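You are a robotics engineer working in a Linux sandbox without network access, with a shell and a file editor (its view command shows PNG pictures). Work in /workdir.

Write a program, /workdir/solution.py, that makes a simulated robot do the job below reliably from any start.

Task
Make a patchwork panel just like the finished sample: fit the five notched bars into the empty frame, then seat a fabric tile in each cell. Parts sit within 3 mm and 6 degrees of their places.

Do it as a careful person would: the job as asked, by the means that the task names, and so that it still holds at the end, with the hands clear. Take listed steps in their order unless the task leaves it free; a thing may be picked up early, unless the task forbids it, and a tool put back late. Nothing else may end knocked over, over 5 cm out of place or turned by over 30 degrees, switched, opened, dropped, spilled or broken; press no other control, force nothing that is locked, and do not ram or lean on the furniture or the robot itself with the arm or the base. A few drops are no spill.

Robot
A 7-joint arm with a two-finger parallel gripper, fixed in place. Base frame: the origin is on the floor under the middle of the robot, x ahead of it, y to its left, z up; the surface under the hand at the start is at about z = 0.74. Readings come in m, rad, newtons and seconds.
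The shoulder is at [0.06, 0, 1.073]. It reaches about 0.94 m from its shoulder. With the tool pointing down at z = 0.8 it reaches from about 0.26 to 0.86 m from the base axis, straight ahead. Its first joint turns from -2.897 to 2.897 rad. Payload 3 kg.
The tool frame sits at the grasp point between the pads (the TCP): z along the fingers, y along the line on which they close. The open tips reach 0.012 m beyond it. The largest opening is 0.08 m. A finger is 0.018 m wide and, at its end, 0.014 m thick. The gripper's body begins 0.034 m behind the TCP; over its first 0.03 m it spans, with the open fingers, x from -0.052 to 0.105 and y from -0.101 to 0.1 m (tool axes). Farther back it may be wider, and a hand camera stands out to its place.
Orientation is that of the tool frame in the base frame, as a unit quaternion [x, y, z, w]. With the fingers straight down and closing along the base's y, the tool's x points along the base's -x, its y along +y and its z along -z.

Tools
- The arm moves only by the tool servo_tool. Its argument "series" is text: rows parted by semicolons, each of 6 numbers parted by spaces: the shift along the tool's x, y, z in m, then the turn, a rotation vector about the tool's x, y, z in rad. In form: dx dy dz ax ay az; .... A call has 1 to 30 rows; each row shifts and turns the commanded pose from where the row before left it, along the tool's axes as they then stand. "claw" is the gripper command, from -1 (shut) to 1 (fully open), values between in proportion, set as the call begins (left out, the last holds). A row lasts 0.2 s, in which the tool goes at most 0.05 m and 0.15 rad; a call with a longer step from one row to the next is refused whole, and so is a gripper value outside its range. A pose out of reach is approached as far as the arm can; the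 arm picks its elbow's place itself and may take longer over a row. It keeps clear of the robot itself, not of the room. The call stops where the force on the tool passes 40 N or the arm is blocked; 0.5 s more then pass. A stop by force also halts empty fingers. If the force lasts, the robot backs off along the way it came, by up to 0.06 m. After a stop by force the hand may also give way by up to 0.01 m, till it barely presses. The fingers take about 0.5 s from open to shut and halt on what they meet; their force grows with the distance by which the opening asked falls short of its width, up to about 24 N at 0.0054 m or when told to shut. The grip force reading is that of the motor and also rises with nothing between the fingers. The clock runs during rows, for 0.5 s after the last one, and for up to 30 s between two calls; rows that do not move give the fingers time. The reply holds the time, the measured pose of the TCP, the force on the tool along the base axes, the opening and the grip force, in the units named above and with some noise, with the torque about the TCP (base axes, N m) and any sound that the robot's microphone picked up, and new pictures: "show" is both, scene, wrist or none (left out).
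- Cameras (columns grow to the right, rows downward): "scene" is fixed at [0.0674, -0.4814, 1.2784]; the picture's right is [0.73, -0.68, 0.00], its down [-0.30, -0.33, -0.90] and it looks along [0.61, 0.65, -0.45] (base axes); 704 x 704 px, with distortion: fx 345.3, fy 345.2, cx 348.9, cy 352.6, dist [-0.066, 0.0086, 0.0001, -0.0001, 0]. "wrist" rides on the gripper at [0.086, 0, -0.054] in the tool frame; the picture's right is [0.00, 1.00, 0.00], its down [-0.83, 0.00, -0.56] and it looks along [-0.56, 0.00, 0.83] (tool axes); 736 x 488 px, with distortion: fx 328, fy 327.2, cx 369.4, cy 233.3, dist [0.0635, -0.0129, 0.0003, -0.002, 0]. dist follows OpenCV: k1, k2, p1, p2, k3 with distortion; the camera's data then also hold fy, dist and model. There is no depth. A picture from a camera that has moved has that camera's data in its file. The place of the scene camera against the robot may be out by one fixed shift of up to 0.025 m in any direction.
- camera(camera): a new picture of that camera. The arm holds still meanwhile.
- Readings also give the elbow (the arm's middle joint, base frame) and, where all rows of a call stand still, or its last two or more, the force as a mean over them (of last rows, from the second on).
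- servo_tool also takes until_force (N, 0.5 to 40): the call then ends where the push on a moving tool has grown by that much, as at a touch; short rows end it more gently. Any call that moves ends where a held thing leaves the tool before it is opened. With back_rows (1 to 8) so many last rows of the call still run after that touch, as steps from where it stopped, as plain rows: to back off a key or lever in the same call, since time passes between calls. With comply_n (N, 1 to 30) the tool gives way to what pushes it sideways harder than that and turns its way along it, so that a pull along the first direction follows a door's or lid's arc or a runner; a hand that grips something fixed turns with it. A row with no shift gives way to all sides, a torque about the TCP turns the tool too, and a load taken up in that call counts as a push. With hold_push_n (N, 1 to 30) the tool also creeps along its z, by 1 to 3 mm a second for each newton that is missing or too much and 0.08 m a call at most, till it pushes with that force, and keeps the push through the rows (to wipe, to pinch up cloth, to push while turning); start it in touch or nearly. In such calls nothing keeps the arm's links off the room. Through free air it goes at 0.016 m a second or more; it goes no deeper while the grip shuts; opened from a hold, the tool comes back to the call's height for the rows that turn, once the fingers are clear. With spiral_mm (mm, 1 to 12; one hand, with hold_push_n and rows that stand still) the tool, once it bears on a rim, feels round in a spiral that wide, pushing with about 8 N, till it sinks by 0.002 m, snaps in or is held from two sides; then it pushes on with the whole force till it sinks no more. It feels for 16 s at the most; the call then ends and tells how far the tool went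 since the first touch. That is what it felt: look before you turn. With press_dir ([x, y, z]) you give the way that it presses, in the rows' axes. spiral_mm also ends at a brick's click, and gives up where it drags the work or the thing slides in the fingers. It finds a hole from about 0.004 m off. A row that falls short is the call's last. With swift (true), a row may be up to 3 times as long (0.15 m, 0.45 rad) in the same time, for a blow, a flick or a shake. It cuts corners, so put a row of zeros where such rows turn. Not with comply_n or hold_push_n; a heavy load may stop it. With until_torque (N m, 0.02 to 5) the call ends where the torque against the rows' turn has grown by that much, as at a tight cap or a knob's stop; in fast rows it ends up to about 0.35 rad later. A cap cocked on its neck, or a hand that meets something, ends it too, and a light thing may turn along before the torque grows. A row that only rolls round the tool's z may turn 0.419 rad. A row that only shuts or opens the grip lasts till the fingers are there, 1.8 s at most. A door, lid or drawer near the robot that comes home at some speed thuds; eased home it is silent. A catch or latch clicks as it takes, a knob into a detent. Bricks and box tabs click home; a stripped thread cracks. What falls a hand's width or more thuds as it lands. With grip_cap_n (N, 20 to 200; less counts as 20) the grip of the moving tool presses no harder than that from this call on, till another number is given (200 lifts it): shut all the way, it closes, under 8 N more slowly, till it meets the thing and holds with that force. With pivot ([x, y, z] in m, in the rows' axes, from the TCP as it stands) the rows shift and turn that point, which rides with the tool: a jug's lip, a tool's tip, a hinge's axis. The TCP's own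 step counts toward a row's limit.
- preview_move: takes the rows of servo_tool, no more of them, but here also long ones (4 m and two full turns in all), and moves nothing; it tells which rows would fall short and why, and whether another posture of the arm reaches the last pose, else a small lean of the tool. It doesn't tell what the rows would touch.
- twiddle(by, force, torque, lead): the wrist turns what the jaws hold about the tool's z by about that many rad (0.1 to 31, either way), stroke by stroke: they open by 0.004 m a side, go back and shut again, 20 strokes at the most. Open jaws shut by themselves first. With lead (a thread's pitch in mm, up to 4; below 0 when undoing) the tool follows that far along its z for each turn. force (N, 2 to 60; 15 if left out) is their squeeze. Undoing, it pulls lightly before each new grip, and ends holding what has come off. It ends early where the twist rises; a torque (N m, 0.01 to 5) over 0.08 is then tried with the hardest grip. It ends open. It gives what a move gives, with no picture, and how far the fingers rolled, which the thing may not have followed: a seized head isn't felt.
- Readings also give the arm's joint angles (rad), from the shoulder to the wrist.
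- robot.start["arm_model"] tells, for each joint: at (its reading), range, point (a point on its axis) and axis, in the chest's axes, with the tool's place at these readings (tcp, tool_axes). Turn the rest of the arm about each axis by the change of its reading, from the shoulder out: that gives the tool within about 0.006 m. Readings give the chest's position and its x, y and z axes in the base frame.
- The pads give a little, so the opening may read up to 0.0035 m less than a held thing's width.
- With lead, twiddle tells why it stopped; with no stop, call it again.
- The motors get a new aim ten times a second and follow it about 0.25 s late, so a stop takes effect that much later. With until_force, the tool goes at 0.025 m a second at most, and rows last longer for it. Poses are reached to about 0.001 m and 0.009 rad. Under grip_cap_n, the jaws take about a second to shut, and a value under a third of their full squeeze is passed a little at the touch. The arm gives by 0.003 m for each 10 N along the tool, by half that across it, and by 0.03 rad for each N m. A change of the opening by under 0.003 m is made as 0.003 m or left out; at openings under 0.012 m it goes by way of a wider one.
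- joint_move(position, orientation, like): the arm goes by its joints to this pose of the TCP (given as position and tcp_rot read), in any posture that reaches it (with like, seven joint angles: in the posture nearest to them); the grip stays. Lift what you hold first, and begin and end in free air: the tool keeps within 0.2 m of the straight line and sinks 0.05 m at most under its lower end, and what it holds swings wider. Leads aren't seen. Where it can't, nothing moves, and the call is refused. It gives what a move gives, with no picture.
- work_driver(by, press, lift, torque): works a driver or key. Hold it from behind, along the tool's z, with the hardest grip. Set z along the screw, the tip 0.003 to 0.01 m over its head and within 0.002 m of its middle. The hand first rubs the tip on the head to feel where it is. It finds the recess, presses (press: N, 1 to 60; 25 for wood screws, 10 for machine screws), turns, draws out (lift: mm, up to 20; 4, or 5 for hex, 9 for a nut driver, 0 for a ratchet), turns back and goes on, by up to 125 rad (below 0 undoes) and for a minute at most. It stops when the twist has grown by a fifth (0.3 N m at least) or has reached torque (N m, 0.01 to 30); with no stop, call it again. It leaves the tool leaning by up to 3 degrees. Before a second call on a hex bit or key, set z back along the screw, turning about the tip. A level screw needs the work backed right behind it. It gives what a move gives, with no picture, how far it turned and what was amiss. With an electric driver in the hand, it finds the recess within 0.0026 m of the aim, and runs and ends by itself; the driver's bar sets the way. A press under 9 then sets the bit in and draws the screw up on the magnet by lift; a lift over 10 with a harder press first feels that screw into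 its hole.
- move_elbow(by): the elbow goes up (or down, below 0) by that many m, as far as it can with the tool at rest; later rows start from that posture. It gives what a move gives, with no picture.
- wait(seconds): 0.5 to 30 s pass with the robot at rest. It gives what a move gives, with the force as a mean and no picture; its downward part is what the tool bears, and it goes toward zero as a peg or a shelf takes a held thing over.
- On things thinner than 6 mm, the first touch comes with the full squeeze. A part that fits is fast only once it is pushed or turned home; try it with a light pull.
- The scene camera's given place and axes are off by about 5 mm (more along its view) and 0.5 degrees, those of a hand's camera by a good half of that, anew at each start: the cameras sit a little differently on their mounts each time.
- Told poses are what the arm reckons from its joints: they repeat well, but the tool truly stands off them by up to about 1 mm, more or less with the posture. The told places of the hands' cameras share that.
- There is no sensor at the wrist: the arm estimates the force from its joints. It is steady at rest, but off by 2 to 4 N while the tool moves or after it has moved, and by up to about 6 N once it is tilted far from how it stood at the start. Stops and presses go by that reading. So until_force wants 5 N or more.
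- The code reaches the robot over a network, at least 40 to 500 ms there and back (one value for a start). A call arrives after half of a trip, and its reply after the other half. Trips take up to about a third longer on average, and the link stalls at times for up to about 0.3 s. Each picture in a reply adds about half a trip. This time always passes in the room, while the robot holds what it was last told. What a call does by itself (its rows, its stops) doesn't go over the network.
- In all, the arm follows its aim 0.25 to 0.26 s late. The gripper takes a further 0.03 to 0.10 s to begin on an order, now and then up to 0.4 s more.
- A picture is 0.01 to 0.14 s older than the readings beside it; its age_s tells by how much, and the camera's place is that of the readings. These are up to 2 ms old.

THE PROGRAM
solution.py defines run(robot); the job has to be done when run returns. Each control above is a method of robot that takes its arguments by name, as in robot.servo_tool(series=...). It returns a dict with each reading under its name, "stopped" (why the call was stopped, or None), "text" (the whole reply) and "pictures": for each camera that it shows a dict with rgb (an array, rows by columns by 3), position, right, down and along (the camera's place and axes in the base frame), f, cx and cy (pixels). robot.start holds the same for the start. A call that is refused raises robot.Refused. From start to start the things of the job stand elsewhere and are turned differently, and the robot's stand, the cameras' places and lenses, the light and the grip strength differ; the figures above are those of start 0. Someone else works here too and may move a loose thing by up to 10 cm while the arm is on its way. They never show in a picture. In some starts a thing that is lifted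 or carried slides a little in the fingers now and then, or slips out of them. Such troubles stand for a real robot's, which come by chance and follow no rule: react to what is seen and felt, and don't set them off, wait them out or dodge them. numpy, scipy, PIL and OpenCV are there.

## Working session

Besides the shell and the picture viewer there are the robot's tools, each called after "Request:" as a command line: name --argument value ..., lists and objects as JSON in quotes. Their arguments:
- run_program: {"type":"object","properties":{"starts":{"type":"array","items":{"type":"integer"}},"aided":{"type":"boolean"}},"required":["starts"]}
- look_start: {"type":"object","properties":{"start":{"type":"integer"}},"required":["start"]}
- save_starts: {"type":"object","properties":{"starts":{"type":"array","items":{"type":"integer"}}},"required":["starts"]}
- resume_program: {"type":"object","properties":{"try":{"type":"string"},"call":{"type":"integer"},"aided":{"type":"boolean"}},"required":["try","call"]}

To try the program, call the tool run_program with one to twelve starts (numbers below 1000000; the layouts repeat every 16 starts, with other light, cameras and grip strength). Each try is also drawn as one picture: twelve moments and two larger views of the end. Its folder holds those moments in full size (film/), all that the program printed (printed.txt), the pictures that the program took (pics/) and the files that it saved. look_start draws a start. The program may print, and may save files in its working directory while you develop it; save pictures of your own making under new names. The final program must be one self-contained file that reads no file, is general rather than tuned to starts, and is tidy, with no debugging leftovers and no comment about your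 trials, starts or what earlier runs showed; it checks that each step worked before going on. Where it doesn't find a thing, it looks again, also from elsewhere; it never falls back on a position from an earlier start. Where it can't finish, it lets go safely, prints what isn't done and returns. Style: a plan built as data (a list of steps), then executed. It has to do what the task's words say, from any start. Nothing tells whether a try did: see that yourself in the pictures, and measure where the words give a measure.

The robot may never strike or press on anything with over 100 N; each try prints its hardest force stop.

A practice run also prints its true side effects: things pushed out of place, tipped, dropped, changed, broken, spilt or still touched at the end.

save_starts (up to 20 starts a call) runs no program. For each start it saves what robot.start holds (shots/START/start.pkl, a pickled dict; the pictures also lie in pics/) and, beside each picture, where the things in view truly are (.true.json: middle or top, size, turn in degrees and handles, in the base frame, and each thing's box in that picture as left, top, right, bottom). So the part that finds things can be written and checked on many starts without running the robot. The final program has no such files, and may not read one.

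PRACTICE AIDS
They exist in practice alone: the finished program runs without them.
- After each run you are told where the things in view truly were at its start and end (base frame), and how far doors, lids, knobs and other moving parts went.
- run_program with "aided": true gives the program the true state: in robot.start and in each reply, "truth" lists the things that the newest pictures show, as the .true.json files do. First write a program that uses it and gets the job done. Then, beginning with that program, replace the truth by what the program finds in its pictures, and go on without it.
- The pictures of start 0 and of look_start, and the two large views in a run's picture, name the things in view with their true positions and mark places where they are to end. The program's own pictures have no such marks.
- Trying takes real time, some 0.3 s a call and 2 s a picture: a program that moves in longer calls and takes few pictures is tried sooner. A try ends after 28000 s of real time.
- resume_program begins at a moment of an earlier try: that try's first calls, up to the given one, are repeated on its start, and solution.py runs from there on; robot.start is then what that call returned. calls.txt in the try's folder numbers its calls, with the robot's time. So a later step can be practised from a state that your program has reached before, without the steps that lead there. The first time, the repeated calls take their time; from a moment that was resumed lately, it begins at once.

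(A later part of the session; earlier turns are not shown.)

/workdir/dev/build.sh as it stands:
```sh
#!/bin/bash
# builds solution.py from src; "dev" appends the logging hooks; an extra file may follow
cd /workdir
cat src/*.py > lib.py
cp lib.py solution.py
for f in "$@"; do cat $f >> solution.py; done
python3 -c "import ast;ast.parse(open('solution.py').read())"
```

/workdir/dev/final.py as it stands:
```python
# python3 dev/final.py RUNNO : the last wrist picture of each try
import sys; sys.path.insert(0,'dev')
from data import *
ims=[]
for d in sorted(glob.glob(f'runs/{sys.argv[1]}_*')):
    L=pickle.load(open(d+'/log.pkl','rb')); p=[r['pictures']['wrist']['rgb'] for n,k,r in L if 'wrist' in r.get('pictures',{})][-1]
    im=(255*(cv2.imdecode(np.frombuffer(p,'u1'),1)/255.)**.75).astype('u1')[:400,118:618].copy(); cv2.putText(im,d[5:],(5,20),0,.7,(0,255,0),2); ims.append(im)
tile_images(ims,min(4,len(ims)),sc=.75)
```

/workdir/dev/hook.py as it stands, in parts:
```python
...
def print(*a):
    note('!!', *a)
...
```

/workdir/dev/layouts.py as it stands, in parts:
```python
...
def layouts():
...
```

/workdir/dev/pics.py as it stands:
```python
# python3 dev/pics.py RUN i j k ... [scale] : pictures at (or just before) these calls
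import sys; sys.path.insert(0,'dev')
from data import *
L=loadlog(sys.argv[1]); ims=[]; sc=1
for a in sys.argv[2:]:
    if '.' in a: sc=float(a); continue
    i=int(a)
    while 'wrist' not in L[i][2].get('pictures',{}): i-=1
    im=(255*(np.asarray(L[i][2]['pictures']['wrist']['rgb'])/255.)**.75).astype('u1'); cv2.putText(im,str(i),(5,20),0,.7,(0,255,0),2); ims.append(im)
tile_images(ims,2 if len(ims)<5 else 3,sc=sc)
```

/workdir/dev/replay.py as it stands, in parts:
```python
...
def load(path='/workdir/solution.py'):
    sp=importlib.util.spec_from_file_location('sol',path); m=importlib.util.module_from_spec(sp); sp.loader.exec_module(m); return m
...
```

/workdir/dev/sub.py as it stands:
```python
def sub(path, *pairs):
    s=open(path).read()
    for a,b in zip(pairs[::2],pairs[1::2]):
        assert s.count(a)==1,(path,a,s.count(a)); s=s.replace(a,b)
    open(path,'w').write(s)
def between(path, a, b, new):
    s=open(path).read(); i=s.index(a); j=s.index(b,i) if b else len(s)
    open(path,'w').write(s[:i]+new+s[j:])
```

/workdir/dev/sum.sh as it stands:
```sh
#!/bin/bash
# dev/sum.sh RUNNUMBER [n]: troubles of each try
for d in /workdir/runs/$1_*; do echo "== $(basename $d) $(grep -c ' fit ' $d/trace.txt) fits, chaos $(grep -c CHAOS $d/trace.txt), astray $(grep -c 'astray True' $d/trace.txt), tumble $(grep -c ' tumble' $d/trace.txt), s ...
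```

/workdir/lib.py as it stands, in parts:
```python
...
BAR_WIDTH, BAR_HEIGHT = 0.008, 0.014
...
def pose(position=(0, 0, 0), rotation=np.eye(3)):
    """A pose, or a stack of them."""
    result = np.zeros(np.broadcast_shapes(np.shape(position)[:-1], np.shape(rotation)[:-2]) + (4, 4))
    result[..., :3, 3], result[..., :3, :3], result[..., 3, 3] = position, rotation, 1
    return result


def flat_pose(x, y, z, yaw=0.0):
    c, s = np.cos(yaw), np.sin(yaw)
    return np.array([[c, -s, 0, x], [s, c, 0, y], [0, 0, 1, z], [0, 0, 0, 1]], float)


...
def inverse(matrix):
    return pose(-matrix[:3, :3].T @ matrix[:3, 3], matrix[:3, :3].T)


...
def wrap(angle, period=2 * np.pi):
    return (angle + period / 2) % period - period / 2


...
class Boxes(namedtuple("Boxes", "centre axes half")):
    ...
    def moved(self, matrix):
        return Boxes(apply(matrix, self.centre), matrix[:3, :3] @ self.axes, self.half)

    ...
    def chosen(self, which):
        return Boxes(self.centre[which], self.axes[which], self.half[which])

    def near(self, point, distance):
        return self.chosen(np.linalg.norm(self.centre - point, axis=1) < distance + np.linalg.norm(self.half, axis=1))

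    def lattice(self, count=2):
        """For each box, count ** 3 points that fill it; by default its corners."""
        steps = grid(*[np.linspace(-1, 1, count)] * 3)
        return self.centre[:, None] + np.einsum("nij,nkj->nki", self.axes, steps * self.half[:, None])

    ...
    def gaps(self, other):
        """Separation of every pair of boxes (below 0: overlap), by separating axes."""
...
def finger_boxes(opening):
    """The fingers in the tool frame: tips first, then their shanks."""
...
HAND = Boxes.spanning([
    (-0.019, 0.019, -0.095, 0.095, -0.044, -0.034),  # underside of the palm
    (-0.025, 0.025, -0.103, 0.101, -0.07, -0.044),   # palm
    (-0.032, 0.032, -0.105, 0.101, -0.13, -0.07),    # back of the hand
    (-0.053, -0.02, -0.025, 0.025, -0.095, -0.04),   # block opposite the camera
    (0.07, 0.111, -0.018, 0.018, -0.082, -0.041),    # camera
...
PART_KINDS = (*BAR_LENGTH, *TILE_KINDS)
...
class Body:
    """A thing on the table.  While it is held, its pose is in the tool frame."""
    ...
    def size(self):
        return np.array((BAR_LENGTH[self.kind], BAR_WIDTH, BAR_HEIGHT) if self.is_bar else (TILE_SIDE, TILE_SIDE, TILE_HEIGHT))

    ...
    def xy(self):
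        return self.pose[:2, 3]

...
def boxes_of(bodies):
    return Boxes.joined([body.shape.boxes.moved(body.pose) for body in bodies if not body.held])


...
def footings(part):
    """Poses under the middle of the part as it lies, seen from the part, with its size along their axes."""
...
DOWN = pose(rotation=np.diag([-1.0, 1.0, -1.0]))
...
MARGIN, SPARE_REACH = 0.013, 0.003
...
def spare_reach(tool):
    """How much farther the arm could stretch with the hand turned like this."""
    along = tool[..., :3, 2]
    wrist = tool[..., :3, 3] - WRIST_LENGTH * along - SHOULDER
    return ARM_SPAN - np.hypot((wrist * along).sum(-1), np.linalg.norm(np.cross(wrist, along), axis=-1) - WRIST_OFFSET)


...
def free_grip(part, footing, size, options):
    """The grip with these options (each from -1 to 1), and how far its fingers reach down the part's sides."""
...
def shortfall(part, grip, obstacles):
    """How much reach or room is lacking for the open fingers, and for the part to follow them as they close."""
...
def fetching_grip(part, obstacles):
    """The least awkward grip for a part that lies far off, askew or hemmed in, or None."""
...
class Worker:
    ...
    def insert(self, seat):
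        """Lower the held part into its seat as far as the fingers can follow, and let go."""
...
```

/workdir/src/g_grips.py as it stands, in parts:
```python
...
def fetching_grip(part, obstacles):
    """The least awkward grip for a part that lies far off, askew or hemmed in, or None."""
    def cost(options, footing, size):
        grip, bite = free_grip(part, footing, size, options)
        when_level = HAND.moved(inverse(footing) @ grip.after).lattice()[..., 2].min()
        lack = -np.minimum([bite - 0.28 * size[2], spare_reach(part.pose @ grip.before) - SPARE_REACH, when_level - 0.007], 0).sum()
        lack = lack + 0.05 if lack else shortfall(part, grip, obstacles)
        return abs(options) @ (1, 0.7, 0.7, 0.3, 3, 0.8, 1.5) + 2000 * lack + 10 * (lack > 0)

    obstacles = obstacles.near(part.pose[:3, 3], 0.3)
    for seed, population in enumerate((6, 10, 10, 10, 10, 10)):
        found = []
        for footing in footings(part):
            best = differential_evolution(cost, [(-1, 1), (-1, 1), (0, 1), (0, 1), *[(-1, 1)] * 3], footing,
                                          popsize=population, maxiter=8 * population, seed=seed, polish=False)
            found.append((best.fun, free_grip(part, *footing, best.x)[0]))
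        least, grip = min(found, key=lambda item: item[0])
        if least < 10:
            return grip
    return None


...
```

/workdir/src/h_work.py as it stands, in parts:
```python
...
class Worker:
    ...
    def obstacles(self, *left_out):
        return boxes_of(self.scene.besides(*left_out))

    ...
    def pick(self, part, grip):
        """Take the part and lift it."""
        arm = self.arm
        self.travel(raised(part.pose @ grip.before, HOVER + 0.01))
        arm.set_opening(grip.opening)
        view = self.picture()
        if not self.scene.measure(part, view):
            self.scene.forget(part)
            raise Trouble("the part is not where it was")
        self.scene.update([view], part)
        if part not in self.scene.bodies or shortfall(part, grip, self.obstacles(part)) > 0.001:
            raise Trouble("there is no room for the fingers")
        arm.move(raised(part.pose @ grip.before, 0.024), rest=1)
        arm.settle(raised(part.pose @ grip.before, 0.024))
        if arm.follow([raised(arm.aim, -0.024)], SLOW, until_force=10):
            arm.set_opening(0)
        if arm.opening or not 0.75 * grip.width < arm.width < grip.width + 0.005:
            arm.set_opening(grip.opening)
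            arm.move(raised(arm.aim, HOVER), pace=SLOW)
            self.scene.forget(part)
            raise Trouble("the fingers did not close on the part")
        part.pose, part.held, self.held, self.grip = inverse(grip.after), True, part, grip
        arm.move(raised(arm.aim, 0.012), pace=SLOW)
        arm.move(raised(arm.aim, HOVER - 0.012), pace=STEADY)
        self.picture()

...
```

View /tmp/a.png

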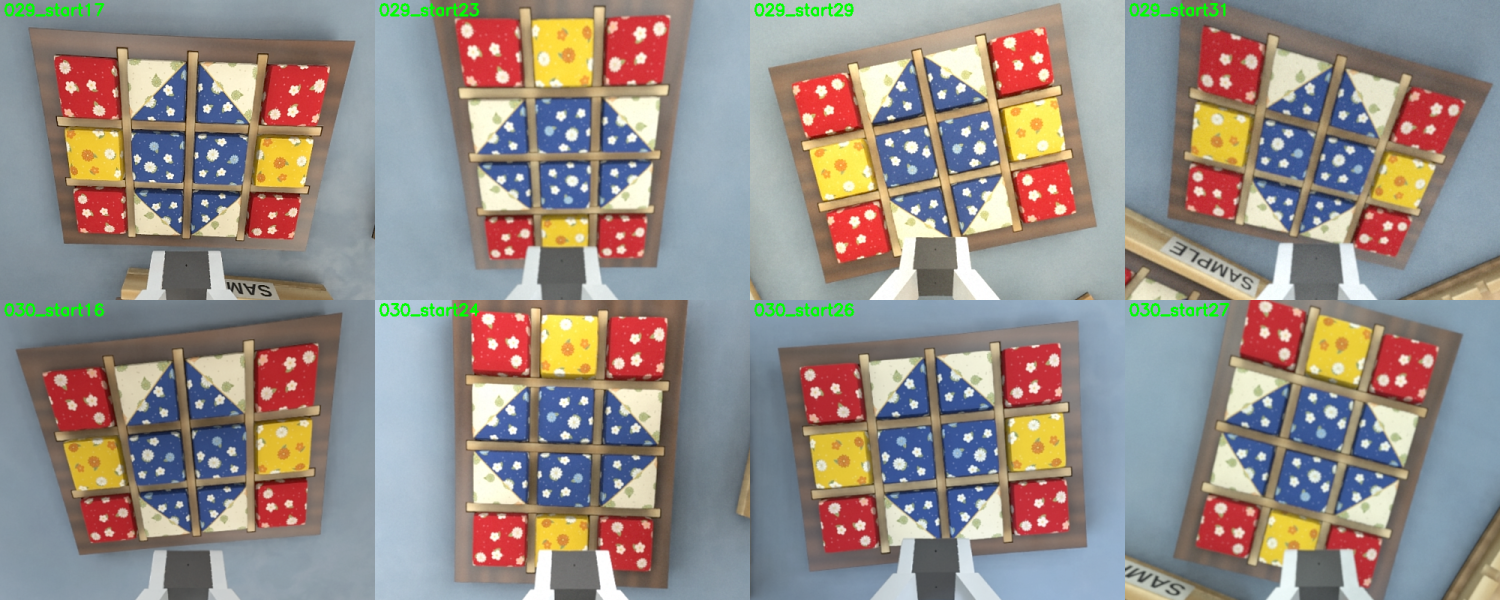

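```bash
cd /workdir; awk '$1>=500 && $1<=760' runs/030_start24/trace.txt | cut -c1-140 | grep -v -E "take_stock|add_any_part [a-z]|recover| fit |lower|let_go" | head -70
```

```text
 501      add_any_part -> blue(0.459 -0.019 0.740 -0) astray False
 501  pick blue(0.459 -0.019 0.740 -0) grip([ 0.  0. 20.] o64 ypr[90.  0.  0.])
 511   measure_held -> 1.00 w47.3 [0.1 -0.5 0.7 | -10 -0 0]
 511  insert
 513   sight -> 0.95 0.87 [0.3 1.2 41.3 | -2 7 4] hand [0.0 -0.1 0.0 | -0 -0 -0] F[0.0, -0.8, -0.3]
 515   sight -> 0.89 0.68 [0.2 -0.3 16.6 | -5 4 -17] hand [0.0 -0.1 0.0 | -0 0 -0] F[0.5, 0.7, -0.2]
 517   sight -> 0.92 0.74 [0.3 0.1 17.5 | -0 -1 1] hand [0.0 -0.1 0.0 | -1 0 -0] F[-0.4, -0.7, 0.2]
 521  press blue(0.634 -0.086 0.750 89)
 524   STOP stopped in row 13: touch [-0.5, -1.5, 2.3] 0.0
 525  move_aside blue(0.898 -0.239 0.740 -33)
 525   pick blue(0.898 -0.239 0.740 -33) grip([-0. -6. 23.] o80 ypr[-146.   38.   -7.])
 535    forget blue(0.898 -0.239 0.740 -34)
 535 !! blue tile in row 2, column 2: the fingers did not close on the part
 536   search
 536   survey
 552   update gone new blue(0.899 -0.244 0.740 -32)
 552  move_aside blue(0.899 -0.244 0.740 -32)
 552   pick blue(0.899 -0.244 0.740 -32) grip([-1. -5. 23.] o80 ypr[-157.   30.   -7.])
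 562    measure_held -> 0.20 w48.1 [0.0 0.0 0.0 | 0 0 0]
 562   park
 563    CHAOS blue 5 9
 567 !! blue tile in row 2, column 2: the arm was stopped: chaos
 567  forget blue(0.761 -0.282 0.889 -33)
 567   search
 577    forget yellow(0.747 -0.277 0.740 22)
 577    add_any_part -> blue(0.767 -0.283 0.765 175) astray True
 577    add_any_part -> blue(0.748 -0.277 0.740 -69) astray False
 577   survey
 594   forget blue(0.748 -0.277 0.740 -69)
 594   update gone blue(0.748 -0.277 0.740 -69) new
 594   search
 604    add_any_part -> blue(0.767 -0.283 0.765 175) astray True
 604   search
 614    add_any_part -> yellow(0.747 -0.278 0.764 21 tilt180) astray True
 614  move_aside blue(0.767 -0.283 0.765 175)
 614   pick blue(0.767 -0.283 0.765 175) grip([ 0.  0. 14.] o64 ypr[-90.   0.   0.])
 626    measure_held -> 0.93 w47.6 [-0.1 1.2 0.7 | 16 0 -1]
 626   park
 630     STOP stopped in row 9: touch [0.3, 0.6, 1.0] 0.0476
 634    forget blue(0.660 -0.320 0.740 175)
 634     search
 644      add_any_part -> blue(0.663 -0.319 0.740 85) astray False
 644  pick blue(0.663 -0.319 0.740 85) grip([ 0.  0. 26.] o64 ypr[0. 0. 0.])
 653   forget blue(0.663 -0.319 0.740 85)
 653 !! blue tile in row 2, column 2: the fingers did not close on the part
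 653   search
 663    add_any_part -> blue(0.630 -0.381 0.740 176) astray False
 663  pick blue(0.630 -0.381 0.740 176) grip([ 0.  0. 26.] o64 ypr[-90.   0.   0.])
 672   measure_held -> 0.93 w47.1 [-0.2 0.4 0.8 | 2 0 1]
 672  insert
 674   sight -> 0.81 0.77 [-0.7 -1.0 39.5 | -6 1 8] hand [0.1 -0.1 -0.0 | -6 -0 0] F[1.0, 0.6, 0.0]
 676   sight -> 0.93 0.80 [-0.4 -0.4 17.1 | -3 -1 -2] hand [0.1 -0.1 -0.1 | -5 0 1] F[0.3, 0.9, 0.4]
 680  press blue(0.634 -0.029 0.750 179)
 683   STOP stopped in row 13: touch [-0.3, 2.0, 1.3] 0.0
 684  pick yellow(0.747 -0.278 0.764 21 tilt180) grip([-2.  0.  8.] o64 ypr[  0.  23. 180.])
 693   measure_held -> 0.91 w47.6 [-0.7 0.0 -0.3 | 0 32 -0]
 693  tumble
 693   park
 697     STOP stopped in row 9: touch [1.1, 1.4, -0.2] 0.0476
 698     STOP stopped in row 3: touch [0.9, 0.9, -0.8] 0.0476
 701    forget yellow(0.617 -0.317 0.768 21 tilt103)
 701     search
 711      add_any_part -> yellow(0.598 -0.325 0.764 0 tilt90) astray True
 711  move_aside yellow(0.598 -0.325 0.764 0 tilt90)
 711   pick yellow(0.598 -0.325 0.764 0 tilt90) grip([10. -0. 12.] o40 ypr[-90.  -0.  90.])
 721    measure_held -> 0.83 w24.4 [-1.5 2.6 -0.0 | -1 1 -5]
 721   park
 725     STOP stopped in row 9: touch [0.4, -0.2, 1.9] 0.0244
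 726     STOP stopped in row 2: touch [0.4, 0.3, 1.6] 0.0244
 729    forget yellow(0.602 -0.330 0.764 0 tilt90)
```

```bash
cd /workdir; cat > /tmp/l.py <<'E'
import sys,glob,re; sys.path.insert(0,'dev')
import pickle
for d in sorted(glob.glob('runs/02[0-9]_*')+glob.glob('runs/030_*')):
    try: T=open(d+'/trace.txt').read().split('\n')
    except: continue
    L=pickle.load(open(d+'/log.pkl','rb'))
    for l in T:
        if ' pick ' not in l: continue
        a=int(l.split()[0]); 
        for i in range(a+1,min(a+18,len(L)-4)):
            if L[i][1].get('claw')==-1:
                w=[L[j][2]['gripper_width']*1000 for j in range(i,i+4)]
                if 'tilt' not in l and (w[0]>50 or (10<w[0]<40)): print(d[5:],i,l.split('pick')[1][:75],['%.1f'%x for x in w])
                break
E
python3 /tmp/l.py; python3 dev/pics.py 030_start24 530 562
```

```text
020_start24 454  blue(0.898 -0.239 0.740 -33) grip([ 6. -6. 24.] o80 ypr[-155.   35.   -7.] ['57.2', '57.2', '57.2', '57.2']
030_start24 533  blue(0.898 -0.239 0.740 -33) grip([-0. -6. 23.] o80 ypr[-146.   38.   -7.] ['66.0', '80.1', '80.1', '80.1']
```

View /tmp/a.png

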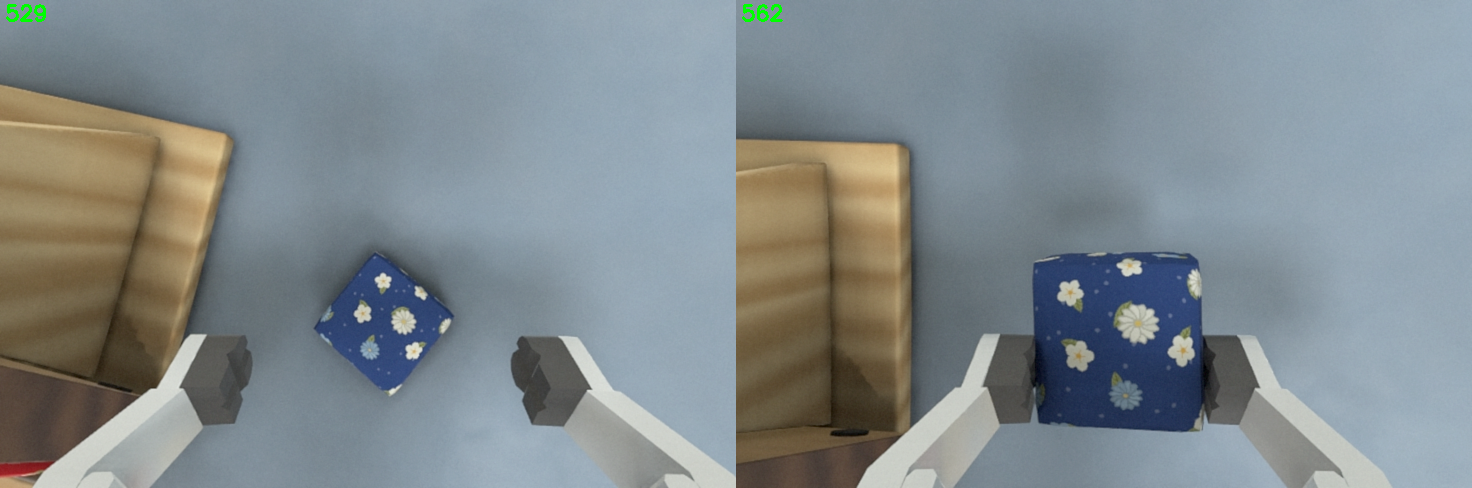

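```bash
cd /workdir; awk '$1>=454-15 && $1<=500' runs/020_start24/trace.txt | cut -c1-140 | head -30; grep -h " pick " runs/0[23]*/trace.txt | grep -v tilt | grep -E "o(7[0-9]|80) " | sed 's/.*pick//' | sort | cut -c1-90 | head -50
```

```text
 439  press blue(0.632 -0.086 0.750 -1)
 442   STOP stopped in row 13: touch [0.2, 0.2, 1.5] 0.0
 443 fit blue
 443  fetch blue(0.898 -0.239 0.740 -33)
 443   pick blue(0.898 -0.239 0.740 -33) grip([ 6. -6. 24.] o80 ypr[-155.   35.   -7.])
 457    measure_held -> 0.19 w57.2 [-3.2 -1.0 0.7 | 24 62 13]
 457   park
 462    STOP stopped in row 4: touch [2.4, -1.4, 1.6] 0.0481
 462    let_go 0.06
 466    update gone blue(0.685 -0.345 0.740 -63) new blue(0.672 -0.339 0.740 -42)
 466  pick blue(0.672 -0.339 0.740 -42) grip([ 0.  0. 26.] o64 ypr[180.   0.   0.])
 475   measure_held -> 0.98 w47.1 [0.2 0.3 0.1 | 0 -3 0]
 475  insert
 477   sight -> 0.97 0.77 [-1.4 0.9 39.4 | -0 5 -1] hand [0.3 0.0 0.2 | 0 -2 -0] F[0.1, -1.0, -0.1]
 479   sight -> 0.90 0.78 [0.1 -0.3 16.9 | -6 5 -2] hand [0.3 0.0 0.2 | 0 3 -0] F[0.2, 0.1, 0.7]
 480   lower -> 0.4
 480   let_go 0.05
 483  press blue(0.635 -0.029 0.750 -1)
 486   STOP stopped in row 13: touch [-1.0, -0.1, 1.6] 0.0
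 487 fit yellow
 487  pick yellow(0.747 -0.278 0.740 21) grip([ 0.  0. 26.] o64 ypr[90.  0.  0.])
 497   measure_held -> 0.96 w46.8 [0.2 0.5 -0.3 | 1 0 -2]
 497  insert
 499   sight -> 0.96 0.79 [-0.1 -0.7 39.1 | 15 -1 4] hand [-0.1 0.1 -0.1 | 6 -0 -1] F[0.5, -0.3, 0.0]
 blue(0.898 -0.239 0.740 -33) grip([ 6. -6. 24.] o80 ypr[-155.   35.   -7.])
 blue(0.898 -0.239 0.740 -33) grip([-0. -6. 23.] o80 ypr[-146.   38.   -7.])
 blue(0.899 -0.244 0.740 -32) grip([-1. -5. 23.] o80 ypr[-157.   30.   -7.])
 long(0.817 0.422 0.740 -80) grip([ 95. -25.  19.] o72 ypr[180. -24.  -3.])
 long(0.858 0.368 0.740 -74) grip([ 73. -18.  19.] o80 ypr[138. -26.  -3.])
 long(0.858 0.368 0.740 -74) grip([ 91. -23.  19.] o80 ypr[145. -26.  -3.])
 long(0.858 0.368 0.740 -74) grip([ 91. -23.  19.] o80 ypr[145. -26.  -3.])
 long(0.859 0.368 0.740 -74) grip([ 94. -23.  19.] o80 ypr[144. -26.  -3.])
```

```bash
cd /workdir; python3 - <<'E'
import sys; sys.path.insert(0,'dev')
from sub import *
sub('src/h_work.py','0.75 * grip.width < arm.width < grip.width + 0.005:','0.75 * grip.width < arm.width < max(1.42 * grip.width, BAR_HEIGHT):')
sub('src/g_grips.py','''    obstacles = obstacles.near(part.pose[:3, 3], 0.3)
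    for seed, population in enumerate((6, 10, 10, 10, 10, 10)):
        found = []
''','''    obstacles, found = obstacles.near(part.pose[:3, 3], 0.3), []
    for seed, (population, good_enough) in enumerate([(6, 2), (10, 3), *[(10, 10)] * 4]):
''','if least < 10:','if least < good_enough:')
E
dev/build.sh dev/hook.py; cat dev/t7.py; time python3 dev/t7.py 8 6 5
```

```text
# which grips the planner picks, on the layouts
import sys,time; sys.path.insert(0,'dev')
from layouts import *
for s,B in [(int(s),layouts()[int(s)]) for s in sys.argv[1:]]:
    o=[]; t0=time.time(); ex=[]
    for b in sorted(B,key=lambda b:(not b.is_bar,np.hypot(*(b.xy-(.06,0))))):
        if b.kind in ('frame','easel','rack'): continue
        ob=boxes_of([c for c in B if c is not b and not (c.kind==b.kind and np.hypot(*(c.xy-(.06,0)))<np.hypot(*(b.xy-(.06,0)))) and not (c.is_bar and not b.is_bar)])
        if any(not shortfall(b,g,ob) for G in fitting_grips(b) for g in G): continue
        k,g=0,fetching_grip(b,ob)
        if g: e=np.degrees(Rotation.from_matrix((g.before@DOWN)[:3,:3]).as_euler('ZYX')); tip=apply(g.before,[0,0,.012])*1000
        o.append('%s r%.3f '%(b.kind,np.hypot(*(b.xy-(.06,0))))+('NONE' if g is None else '#%d tip%s o%.0f s%.0f l%.0f r%.0f t%.0f'%(k,tip.round(),g.opening*1000,wrap(e[0],90),e[1],e[2],np.degrees(to_polar(b.pose@g.before)[3]))))
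    print(s,' | '.join(o),'%.1fs'%(time.time()-t0))
8 long r0.809 #0 tip[1. 0. 4.] o24 s-0 l-7 r-2 t72 | two-colour r0.831 #0 tip[ 2. -0.  4.] o64 s0 l-13 r-0 t26 | blue r0.872 #0 tip[11. -3. 13.] o80 s24 l33 r-7 t187 17.2s
6 long r0.878 NONE | blue r0.813 #0 tip[1. 0. 3.] o64 s0 l6 r0 t188 | blue r0.822 #0 tip[ 2. -0.  3.] o64 s0 l-9 r0 t-16 19.3s
5 long r0.868 #0 tip[98. -0.  9.] o22 s-0 l-11 r-13 t78 | two-colour r0.822 #0 tip[ 2. -0.  3.] o64 s0 l-8 r0 t3 5.5s
real	0m42.415s
user	0m42.534s
sys	0m0.048s
```

```bash
cd /workdir; cat > /tmp/l.py <<'E'
import sys,time; sys.path.insert(0,'dev')
from layouts import *
import lib
import matplotlib; matplotlib.use('Agg'); import matplotlib.pyplot as plt
from scipy.spatial import ConvexHull
B=layouts()[6]; b=max([x for x in B if x.kind=='long'],key=lambda x:x.xy[0]); ob=boxes_of([c for c in B if c.kind!='long']).near(b.pose[:3,3],.3)
res=[]
def cost(options, footing, size):
    grip, bite = free_grip(b, footing, size, options)
    when_level = HAND.moved(inverse(footing) @ grip.after).lattice()[..., 2].min()
    lack = -np.minimum([bite - 0.28 * size[2], spare_reach(b.pose @ grip.before) - SPARE_REACH, when_level - 0.007], 0).sum()
    lack = lack + 0.05 if lack else shortfall(b, grip, ob)
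    return abs(options) @ (1, 0.7, 0.7, 0.3, 3, 0.8, 1.5) + 2000 * lack + 10 * (lack > 0)
for seed in range(4):
  for f in footings(b):
    r=differential_evolution(cost, [(-1, 1), (-1, 1), (0, 1), (0, 1), *[(-1, 1)] * 3], f,popsize=10,maxiter=80,seed=seed,polish=False)
    print(seed,round(r.fun,2),r.x.round(2),r.nit); res.append((r.fun,free_grip(b,*f,r.x)[0]))
g=min(res,key=lambda x:x[0])[1]
def draw(bx,c):
    for P in bx.lattice():
        h=ConvexHull(P[:,:2]); plt.fill(*P[h.vertices,:2].T,c=c,alpha=.3)
plt.figure(figsize=(8,8)); draw(ob,'k'); draw(boxes_of([b]),'y'); draw(finger_boxes(g.opening).moved(b.pose@g.before),'r'); draw(HAND.chosen([0,4]).moved(b.pose@g.before),'b'); plt.axis('equal'); plt.savefig('/tmp/a.png',dpi=80)
E
python3 /tmp/l.py; grep -h -E "move_aside long\(0.85|make_room|pick long\(0.85" runs/0[23]*_start22/trace.txt
```

```text
  57   pick long(0.858 0.368 0.740 -74) grip([ 91. -23.  19.] o80 ypr[145. -26.  -3.])
  79   pick long(0.858 0.368 0.740 -74) grip([ 91. -23.  19.] o80 ypr[145. -26.  -3.])
  83   pick long(0.859 0.368 0.740 -74) grip([ 94. -23.  19.] o80 ypr[144. -26.  -3.])
 108  move_aside long(0.858 0.368 0.740 -74)
 108  make_room long(0.858 0.368 0.740 -74)
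 127  move_aside long(0.858 0.368 0.740 -74)
 127   pick long(0.858 0.368 0.740 -74) grip([ 73. -18.  19.] o80 ypr[138. -26.  -3.])Traceback (most recent call last):
  File "/tmp/l.py", line 4, in <module>
    import matplotlib; matplotlib.use('Agg'); import matplotlib.pyplot as plt
    ^^^^^^^^^^^^^^^^^
ModuleNotFoundError: No module named 'matplotlib'
```

```bash
cd /workdir; python3 - <<'E'
s=open('/tmp/l.py').read()
s=s.replace("import matplotlib; matplotlib.use('Agg'); import matplotlib.pyplot as plt\n","")
s=s[:s.index('def draw')]+'''
im=np.full((700,700,3),255,'u1')
def draw(bx,c):
    for P in bx.lattice():
        q=np.int32((P[:,:2]-b.xy)*(1500,-1500)+350); cv2.polylines(im,[cv2.convexHull(q)],True,c,1)
draw(ob,(0,0,0)); draw(boxes_of([b]),(0,150,200)); draw(finger_boxes(g.opening).moved(b.pose@g.before),(0,0,255)); draw(HAND.chosen([0,4]).moved(b.pose@g.before),(255,0,0)); cv2.imwrite('/tmp/a.png',im)
'''
open('/tmp/l.py','w').write(s)
E
python3 /tmp/l.py; awk '$1>=100 && $1<=145' runs/026_start22/trace.txt | cut -c1-130
```

```text
0 27.61 [-0.99  0.37  0.01  0.03  0.88  0.73 -0.05] 64
0 113.38 [ 0.1  -0.85  0.15  0.18 -0.61  0.86  0.01] 16
1 27.61 [-0.93  0.66  0.01  0.06  0.87  0.7  -0.01] 70
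1 113.57 [ 0.11 -0.26  0.06  0.01 -0.86  0.78  0.02] 24
2 27.58 [-0.97  0.54  0.01  0.01  0.87  0.75 -0.  ] 80
2 113.3 [ 0.06 -0.71  0.06  0.01 -0.67  0.75  0.06] 25
3 117.92 [-0.83 -0.    0.    0.9  -0.01 -0.01 -0.88] 24
3 113.32 [-0.05 -0.7   0.    0.09 -0.69  0.81  0.04] 28
 101   lower -> 1.2
 101   let_go 0.02
 104  press long(0.563 0.005 0.750 -4)
 107   STOP stopped in row 13: touch [0.3, -1.2, 0.2] 0.0
 108 fit long
 108  move_aside long(0.858 0.368 0.740 -74)
 108  make_room long(0.858 0.368 0.740 -74)
 108   move_aside red(0.765 0.196 0.740 22)
 108    pick red(0.765 0.196 0.740 22) grip([ 0. -0. 14.] o64 ypr[180.   0.  -0.])
 119     measure_held -> 0.95 w47.3 [-0.3 -0.2 0.2 | 1 5 1]
 119    park
 123      STOP stopped in row 9: touch [-0.9, -0.7, 2.9] 0.0475
 124      STOP stopped in row 2: touch [-0.5, -1.4, 1.5] 0.0475
 124     lower -> 2.9
 124     let_go 0.06
 127  move_aside long(0.858 0.368 0.740 -74)
 127   pick long(0.858 0.368 0.740 -74) grip([ 73. -18.  19.] o80 ypr[138. -26.  -3.])
 139    measure_held -> 0.98 w7.0 [2.3 -0.2 -1.1 | 1 -7 -3]
 139   park
 144     STOP stopped in row 9: touch [-1.5, -0.4, 2.2] 0.007
 145     STOP stopped in row 2: touch [-0.8, -0.7, 1.5] 0.007
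 145    lower -> 3.0
 145    let_go 0.02
```

```bash
cd /workdir; cat > dev/t13.py <<'E'
# far parts at other turns: is there a grip with only the fixed things in the way?
import sys,time; sys.path.insert(0,'dev')
from layouts import *
A=[(np.hypot(*(b.xy-(.06,0))),s,b,B) for s,B in (layouts().items() if hasattr(layouts(),'items') else enumerate(layouts())) for b in B if b.kind in PART_KINDS and not b.is_racked]
A.sort(key=lambda a:-a[0])
for r,s,b,B in A[:12][int(sys.argv[1])::2]:
    ob=boxes_of([c for c in B if c.kind in ('frame','easel','rack')]); out=[]
    for turn in ((-12,-6,6,12) if b.is_bar else (15,30,45,60,75)):
        p=Body(b.kind,b.pose@flat_pose(0,0,0,np.radians(turn)))
        if boxes_of([p]).gaps(ob).min()<.001: out.append('x'); continue
        g=fetching_grip(p,ob)
        out.append('NONE' if g is None else 's%.0f'%wrap(np.degrees(Rotation.from_matrix((g.before@DOWN)[:3,:3]).as_euler('ZYX'))[0],90))
    print('%.3f'%r,s,b.kind,b.xy.round(3),'gap %.3f'%boxes_of([b]).gaps(ob).min(),out,flush=True)
E
timeout 570 python3 dev/t13.py 0 > /tmp/o1 & timeout 570 python3 dev/t13.py 1 > /tmp/o2; wait; sort -r /tmp/o1 /tmp/o2
```

```text
0.878 6 long [0.858 0.366] gap 0.002 ['s-3', 's-23', 'x', 'x']
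0.875 9 long [0.899 0.248] gap 0.031 ['s-3', 's-10', 's44', 'NONE']
0.872 8 blue [ 0.898 -0.24 ] gap 0.038 ['s7', 's0', 's-10', 's0', 's-8']
0.871 7 short [0.81  0.443] gap 0.022 ['s-0', 's-1', 's-1', 's-10']
0.869 4 two-colour [ 0.82  -0.421] gap 0.219 ['s0', 's0', 's-0', 's-0', 's-0']
0.868 5 long [0.818 0.423] gap 0.033 ['s-0', 's0', 's-13', 's-32']
0.868 4 long [0.861 0.335] gap 0.005 ['x', 'x', 's0', 's0']
0.861 2 red [0.867 0.3  ] gap 0.026 ['s-9', 's1', 's0', 's0', 's-0']
0.858 11 two-colour [ 0.863 -0.303] gap 0.193 ['s0', 's0', 's-0', 's-0', 's0']
0.857 1 red [ 0.901 -0.164] gap 0.052 ['s0', 's-0', 's-0', 's1', 's-0']
0.854 14 blue [0.907 0.11 ] gap 0.035 ['s-0', 's-7', 's-0', 's-0', 's0']
0.851 10 two-colour [ 0.873 -0.251] gap 0.072 ['s-0', 's-0', 's-0', 's0', 's0']
```

```bash
cd /workdir; mkdir -p bak/src_031 && cp src/* bak/src_031/; dev/build.sh dev/hook.py
```

```text
(no output)
```

Request:
run_program --starts '[34,35,36,37,38,39,40,41]'

```text
start 34: the program ran to its end; ended at 953 s after 554 calls; force stops 0; side effects: none; picture: runs/031_start34/film.png
truly, at the start (base frame, m): empty panel frame middle [0.71, 0.17, 0.752], turned -90.0 degrees; long lattice bar middle [0.608, 0.325, 0.747], turned 4.0 degrees; long lattice bar middle [0.566, 0.602, 0.747], turned -7.0 degrees; short lattice bar middle [0.723, 0.445, 0.762], turned -95.0 degrees; short lattice bar middle [0.683, 0.449, 0.762], turned -95.0 degrees; short lattice bar middle [0.644, 0.452, 0.762], turned -95.0 degrees; red fabric tile middle [0.648, -0.033, 0.752], turned -145.0 degrees; two-colour fabric tile middle [0.758, -0.135, 0.752], turned -109.0 degrees; two-colour fabric tile middle [0.611, -0.148, 0.752], turned -84.0 degrees; red fabric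 tile middle [0.871, -0.119, 0.752], turned -82.0 degrees; yellow fabric tile middle [0.542, 0.416, 0.752], turned 65.0 degrees; blue fabric tile middle [0.438, 0.056, 0.752], turned -168.0 degrees; blue fabric tile middle [0.545, 0.095, 0.752], turned -6.0 degrees; yellow fabric tile middle [0.589, -0.248, 0.752], turned 101.0 degrees; red fabric tile middle [0.778, -0.269, 0.752], turned 56.0 degrees; two-colour fabric tile middle [0.511, -0.074, 0.752], turned -91.0 degrees
truly, at the end (base frame, m):

start 35: the program ran to its end; ended at 981 s after 594 calls; force stops 0; side effects: none; picture: runs/031_start35/film.png
truly, at the start (base frame, m): empty panel frame middle [0.663, 0.109, 0.752], turned 0.0 degrees; long lattice bar middle [0.725, 0.366, 0.762], turned -85.0 degrees; long lattice bar middle [0.768, 0.378, 0.747], turned 104.0 degrees; short lattice bar middle [0.645, 0.36, 0.762], turned -85.0 degrees; short lattice bar middle [0.606, 0.357, 0.762], turned -85.0 degrees; short lattice bar middle [0.566, 0.353, 0.762], turned -85.0 degrees; red fabric tile middle [0.668, -0.099, 0.752], turned 33.0 degrees; two-colour fabric tile middle [0.469, -0.072, 0.752], turned 47.0 degrees; two-colour fabric tile middle [0.72, -0.18, 0.752], turned 161.0 degrees; red fabric tile middle [0.836, -0.221, 0.752], turned -159.0 degrees; yellow fabric tile middle [0.476, 0.196, 0.752], turned -105.0 degrees; blue fabric tile middle [0.799, -0.377, 0.752], turned 3.0 degrees; blue fabric tile middle [0.52, 0.526, 0.752], turned -24.0 degrees; yellow fabric tile middle [0.737, -0.29, 0.752], turned 174.0 degrees; red fabric tile middle [0.445, -0.247, 0.752], turned 70.0 degrees; two-colour fabric tile middle [0.555, -0.059, 0.752], turned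 -134.0 degrees
truly, at the end (base frame, m):

start 36: the program ran to its end; ended at 1035 s after 533 calls; force stops 0; side effects: none; picture: runs/031_start36/film.png
truly, at the start (base frame, m): empty panel frame middle [0.66, 0.02, 0.752], turned -90.0 degrees; long lattice bar middle [0.794, 0.319, 0.762], turned -98.0 degrees; long lattice bar middle [0.86, 0.335, 0.747], turned 64.0 degrees; short lattice bar middle [0.715, 0.33, 0.762], turned -98.0 degrees; short lattice bar middle [0.676, 0.336, 0.762], turned -98.0 degrees; short lattice bar middle [0.636, 0.342, 0.762], turned -98.0 degrees; red fabric tile middle [0.362, -0.209, 0.752], turned -74.0 degrees; two-colour fabric tile middle [0.82, -0.421, 0.752], turned 26.0 degrees; two-colour fabric tile middle [0.657, -0.346, 0.752], turned -4.0 degrees; red fabric tile middle [0.544, -0.367, 0.752], turned -160.0 degrees; yellow fabric tile middle [0.42, 0.236, 0.752], turned -83.0 degrees; blue fabric tile middle [0.49, 0.011, 0.752], turned -77.0 degrees; blue fabric tile middle [0.574, 0.512, 0.752], turned -82.0 degrees; yellow fabric tile middle [0.441, -0.151, 0.752], turned -30.0 degrees; red fabric tile middle [0.62, -0.157, 0.752], turned -48.0 degrees; two-colour fabric tile middle [0.643, -0.259, 0.752], turned 128.0 degrees
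truly, at the end (base frame, m):

start 37: the program ran to its end; ended at 1017 s after 531 calls; force stops 0; side effects: none; picture: runs/031_start37/film.png
truly, at the start (base frame, m): empty panel frame middle [0.664, 0.087, 0.752], turned -96.0 degrees; long lattice bar middle [0.817, 0.423, 0.747], turned 100.0 degrees; long lattice bar middle [0.697, 0.356, 0.762], turned -116.0 degrees; short lattice bar middle [0.661, 0.374, 0.762], turned -116.0 degrees; short lattice bar middle [0.625, 0.392, 0.762], turned -116.0 degrees; short lattice bar middle [0.59, 0.409, 0.762], turned -116.0 degrees; red fabric tile middle [0.694, -0.195, 0.752], turned 1.0 degrees; two-colour fabric tile middle [0.843, -0.252, 0.752], turned 165.0 degrees; two-colour fabric tile middle [0.764, -0.129, 0.752], turned 6.0 degrees; red fabric tile middle [0.603, -0.303, 0.752], turned -107.0 degrees; yellow fabric tile middle [0.488, 0.407, 0.752], turned 70.0 degrees; blue fabric tile middle [0.669, -0.428, 0.752], turned 91.0 degrees; blue fabric tile middle [0.453, 0.048, 0.752], turned -85.0 degrees; yellow fabric tile middle [0.298, -0.22, 0.752], turned 159.0 degrees; red fabric tile middle [0.475, -0.099, 0.752], turned -156.0 degrees; two-colour fabric tile middle [0.455, -0.31, 0.752], turned 101.0 degrees
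truly, at the end (base frame, m):

start 38: the program ran to its end; ended at 962 s after 557 calls; force stops 0; side effects: none; picture: runs/031_start38/film.png
truly, at the start (base frame, m): empty panel frame middle [0.566, 0.033, 0.752], turned 176.0 degrees; long lattice bar middle [0.859, 0.367, 0.747], turned -74.0 degrees; long lattice bar middle [0.758, 0.367, 0.762], turned -104.0 degrees; short lattice bar middle [0.719, 0.376, 0.762], turned -104.0 degrees; short lattice bar middle [0.681, 0.386, 0.762], turned -104.0 degrees; short lattice bar middle [0.642, 0.396, 0.762], turned -104.0 degrees; red fabric tile middle [0.487, -0.262, 0.752], turned -138.0 degrees; two-colour fabric tile middle [0.661, -0.142, 0.752], turned -81.0 degrees; two-colour fabric tile middle [0.573, -0.326, 0.752], turned -147.0 degrees; red fabric tile middle [0.671, -0.382, 0.752], turned -2.0 degrees; yellow fabric tile middle [0.77, 0.085, 0.752], turned -123.0 degrees; blue fabric tile middle [0.846, -0.208, 0.752], turned -7.0 degrees; blue fabric tile middle [0.68, 0.542, 0.752], turned 25.0 degrees; yellow fabric tile middle [0.7, -0.298, 0.752], turned -95.0 degrees; red fabric tile middle [0.504, -0.15, 0.752], turned -98.0 degrees; two-colour fabric tile middle [0.682, -0.216, 0.752], turned -69.0 degrees
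truly, at the end (base frame, m): empty panel frame middle [0.566, 0.033, 0.752], turned 176.0 degrees; long lattice bar middle [0.568, 0.061, 0.757], turned 176.0 degrees; long lattice bar middle [0.564, 0.004, 0.757], turned 176.0 degrees; short lattice bar middle [0.623, 0.029, 0.757], turned -94.0 degrees; short lattice bar middle [0.566, 0.033, 0.757], turned -94.0 degrees; short lattice bar middle [0.509, 0.037, 0.757], turned -94.0 degrees; red fabric tile middle [0.485, 0.097, 0.762], turned -95.0 degrees; two-colour fabric tile middle [0.599, 0.087, 0.762], turned -4.0 degrees; two-colour fabric tile middle [0.59, -0.026, 0.762], turned -94.0 degrees; red fabric tile middle [0.647, -0.031, 0.762], turned -4.0 degrees; yellow fabric tile middle [0.651, 0.026, 0.762], turned -94.0 degrees; blue fabric tile middle [0.594, 0.031, 0.762], turned -94.0 degrees; blue fabric tile middle [0.538, 0.035, 0.762], turned -4.0 degrees; yellow fabric tile middle [0.48, 0.039, 0.762], turned 176.0 degrees; red fabric tile middle [0.477, -0.018, 0.762], turned -94.0 degrees; two-colour fabric tile middle [0.534, -0.022, 0.762], turned 176.0 degrees

start 39: the program ran to its end; ended at 1158 s after 559 calls; force stops 0; side effects: none; picture: runs/031_start39/film.png
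truly, at the start (base frame, m): empty panel frame middle [0.634, 0.091, 0.752], turned 90.0 degrees; long lattice bar middle [0.809, 0.472, 0.747], turned 91.0 degrees; long lattice bar middle [0.697, 0.436, 0.762], turned -115.0 degrees; short lattice bar middle [0.661, 0.453, 0.762], turned -115.0 degrees; short lattice bar middle [0.624, 0.469, 0.762], turned -115.0 degrees; short lattice bar middle [0.588, 0.486, 0.762], turned -115.0 degrees; red fabric tile middle [0.434, 0.013, 0.752], turned 178.0 degrees; two-colour fabric tile middle [0.675, -0.108, 0.752], turned 164.0 degrees; two-colour fabric tile middle [0.438, 0.145, 0.752], turned 90.0 degrees; red fabric tile middle [0.789, -0.083, 0.752], turned 17.0 degrees; yellow fabric tile middle [0.316, 0.315, 0.752], turned -99.0 degrees; blue fabric tile middle [0.571, -0.128, 0.752], turned -28.0 degrees; blue fabric tile middle [0.87, 0.256, 0.752], turned 103.0 degrees; yellow fabric tile middle [0.601, -0.242, 0.752], turned 26.0 degrees; red fabric tile middle [0.343, -0.202, 0.752], turned -144.0 degrees; two-colour fabric tile middle [0.46, -0.255, 0.752], turned 41.0 degrees
truly, at the end (base frame, m):

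start 40: the program ran to its end; ended at 907 s after 557 calls; force stops 0; side effects: none; picture: runs/031_start40/film.png
truly, at the start (base frame, m): empty panel frame middle [0.634, -0.057, 0.752], turned -91.0 degrees; long lattice bar middle [0.826, 0.26, 0.747], turned -89.0 degrees; long lattice bar middle [0.719, 0.207, 0.762], turned -88.0 degrees; short lattice bar middle [0.679, 0.205, 0.762], turned -88.0 degrees; short lattice bar middle [0.639, 0.204, 0.762], turned -88.0 degrees; short lattice bar middle [0.599, 0.202, 0.762], turned -88.0 degrees; red fabric tile middle [0.407, -0.39, 0.752], turned -41.0 degrees; two-colour fabric tile middle [0.771, -0.431, 0.752], turned 175.0 degrees; two-colour fabric tile middle [0.412, -0.109, 0.752], turned -95.0 degrees; red fabric tile middle [0.64, -0.322, 0.752], turned 104.0 degrees; yellow fabric tile middle [0.424, 0.171, 0.752], turned 70.0 degrees; blue fabric tile middle [0.899, -0.239, 0.752], turned 146.0 degrees; blue fabric tile middle [0.485, 0.349, 0.752], turned -106.0 degrees; yellow fabric tile middle [0.747, -0.277, 0.752], turned -158.0 degrees; red fabric tile middle [0.562, -0.385, 0.752], turned -23.0 degrees; two-colour fabric tile middle [0.385, -0.203, 0.752], turned -81.0 degrees
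truly, at the end (base frame, m):

start 41: the program ran to its end; ended at 802 s after 490 calls; force stops 0; side effects: none; picture: runs/031_start41/film.png
truly, at the start (base frame, m): empty panel frame middle [0.682, -0.054, 0.752], turned -7.0 degrees; long lattice bar middle [0.834, 0.212, 0.762], turned -97.0 degrees; long lattice bar middle [0.899, 0.249, 0.747], turned -88.0 degrees; short lattice bar middle [0.755, 0.222, 0.762], turned -97.0 degrees; short lattice bar middle [0.715, 0.226, 0.762], turned -97.0 degrees; short lattice bar middle [0.675, 0.231, 0.762], turned -97.0 degrees; red fabric tile middle [0.809, -0.252, 0.752], turned -141.0 degrees; two-colour fabric tile middle [0.713, -0.232, 0.752], turned 110.0 degrees; two-colour fabric tile middle [0.426, -0.387, 0.752], turned 135.0 degrees; red fabric tile middle [0.436, -0.162, 0.752], turned -69.0 degrees; yellow fabric tile middle [0.594, 0.375, 0.752], turned 140.0 degrees; blue fabric tile middle [0.475, -0.086, 0.752], turned 0.0 degrees; blue fabric tile middle [0.34, 0.209, 0.752], turned -155.0 degrees; yellow fabric tile middle [0.659, -0.368, 0.752], turned -17.0 degrees; red fabric tile middle [0.754, -0.363, 0.752], turned -79.0 degrees; two-colour fabric tile middle [0.622, -0.254, 0.752], turned -119.0 degrees
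truly, at the end (base frame, m):
```

```bash
cd /workdir; dev/sum.sh 031 8; python3 dev/final.py 031
```

```text
== 031_start34 18 fits, chaos 0, astray 0, tumble 0, stand 0, survey 1,  554 END clock 953.0 cpu 43
 248 !! two-colour-1,3: the part is not where it was
 554 !! The panel is finished.
== 031_start35 22 fits, chaos 0, astray 2, tumble 0, stand 0, survey 1,  594 END clock 980.7 cpu 59
  58 !! long bar 2: there is no room for the fingers
 222 !! two-colour-1,3: stopped in row 2: the held thing left the tool
 497 !! blue-2,2: stopped in row 8: the force on the tool changed by as much as was asked
 593 !! Stopped: the panel does not match the sample. Not done: yellow-2,4.
== 031_start36 17 fits, chaos 0, astray 0, tumble 0, stand 0, survey 1,  533 END clock 1034.9 cpu 31
 533 !! The panel is finished.
== 031_start37 18 fits, chaos 0, astray 0, tumble 0, stand 0, survey 1,  531 END clock 1016.2 cpu 34
 179 !! red-1,1: the fingers did not close on the part
 531 !! The panel is finished.
== 031_start38 22 fits, chaos 0, astray 2, tumble 0, stand 0, survey 1,  557 END clock 962.1 cpu 85
  48 !! long bar 2: the part cannot be taken where it lies
  63 !! long bar 2: there is no room for the fingers
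  66 !! long bar 2: there is no room for the fingers
 556 !! Stopped: the panel does not match the sample. Not done: yellow-2,4.
== 031_start39 18 fits, chaos 0, astray 1, tumble 0, stand 0, survey 1,  559 END clock 1157.3 cpu 61
  59 !! long bar 1: the part is not seated: it is 8 mm off in height
 559 !! The panel is finished.
== 031_start40 20 fits, chaos 0, astray 2, tumble 0, stand 0, survey 1,  557 END clock 907.2 cpu 55
  31 !! long bar 1: there is no room for the fingers
 556 !! Stopped: the panel does not match the sample. Not done: yellow-2,1.
== 031_start41 17 fits, chaos 0, astray 0, tumble 0, stand 0, survey 1,  490 END clock 801.9 cpu 30
 490 !! The panel is finished.
```

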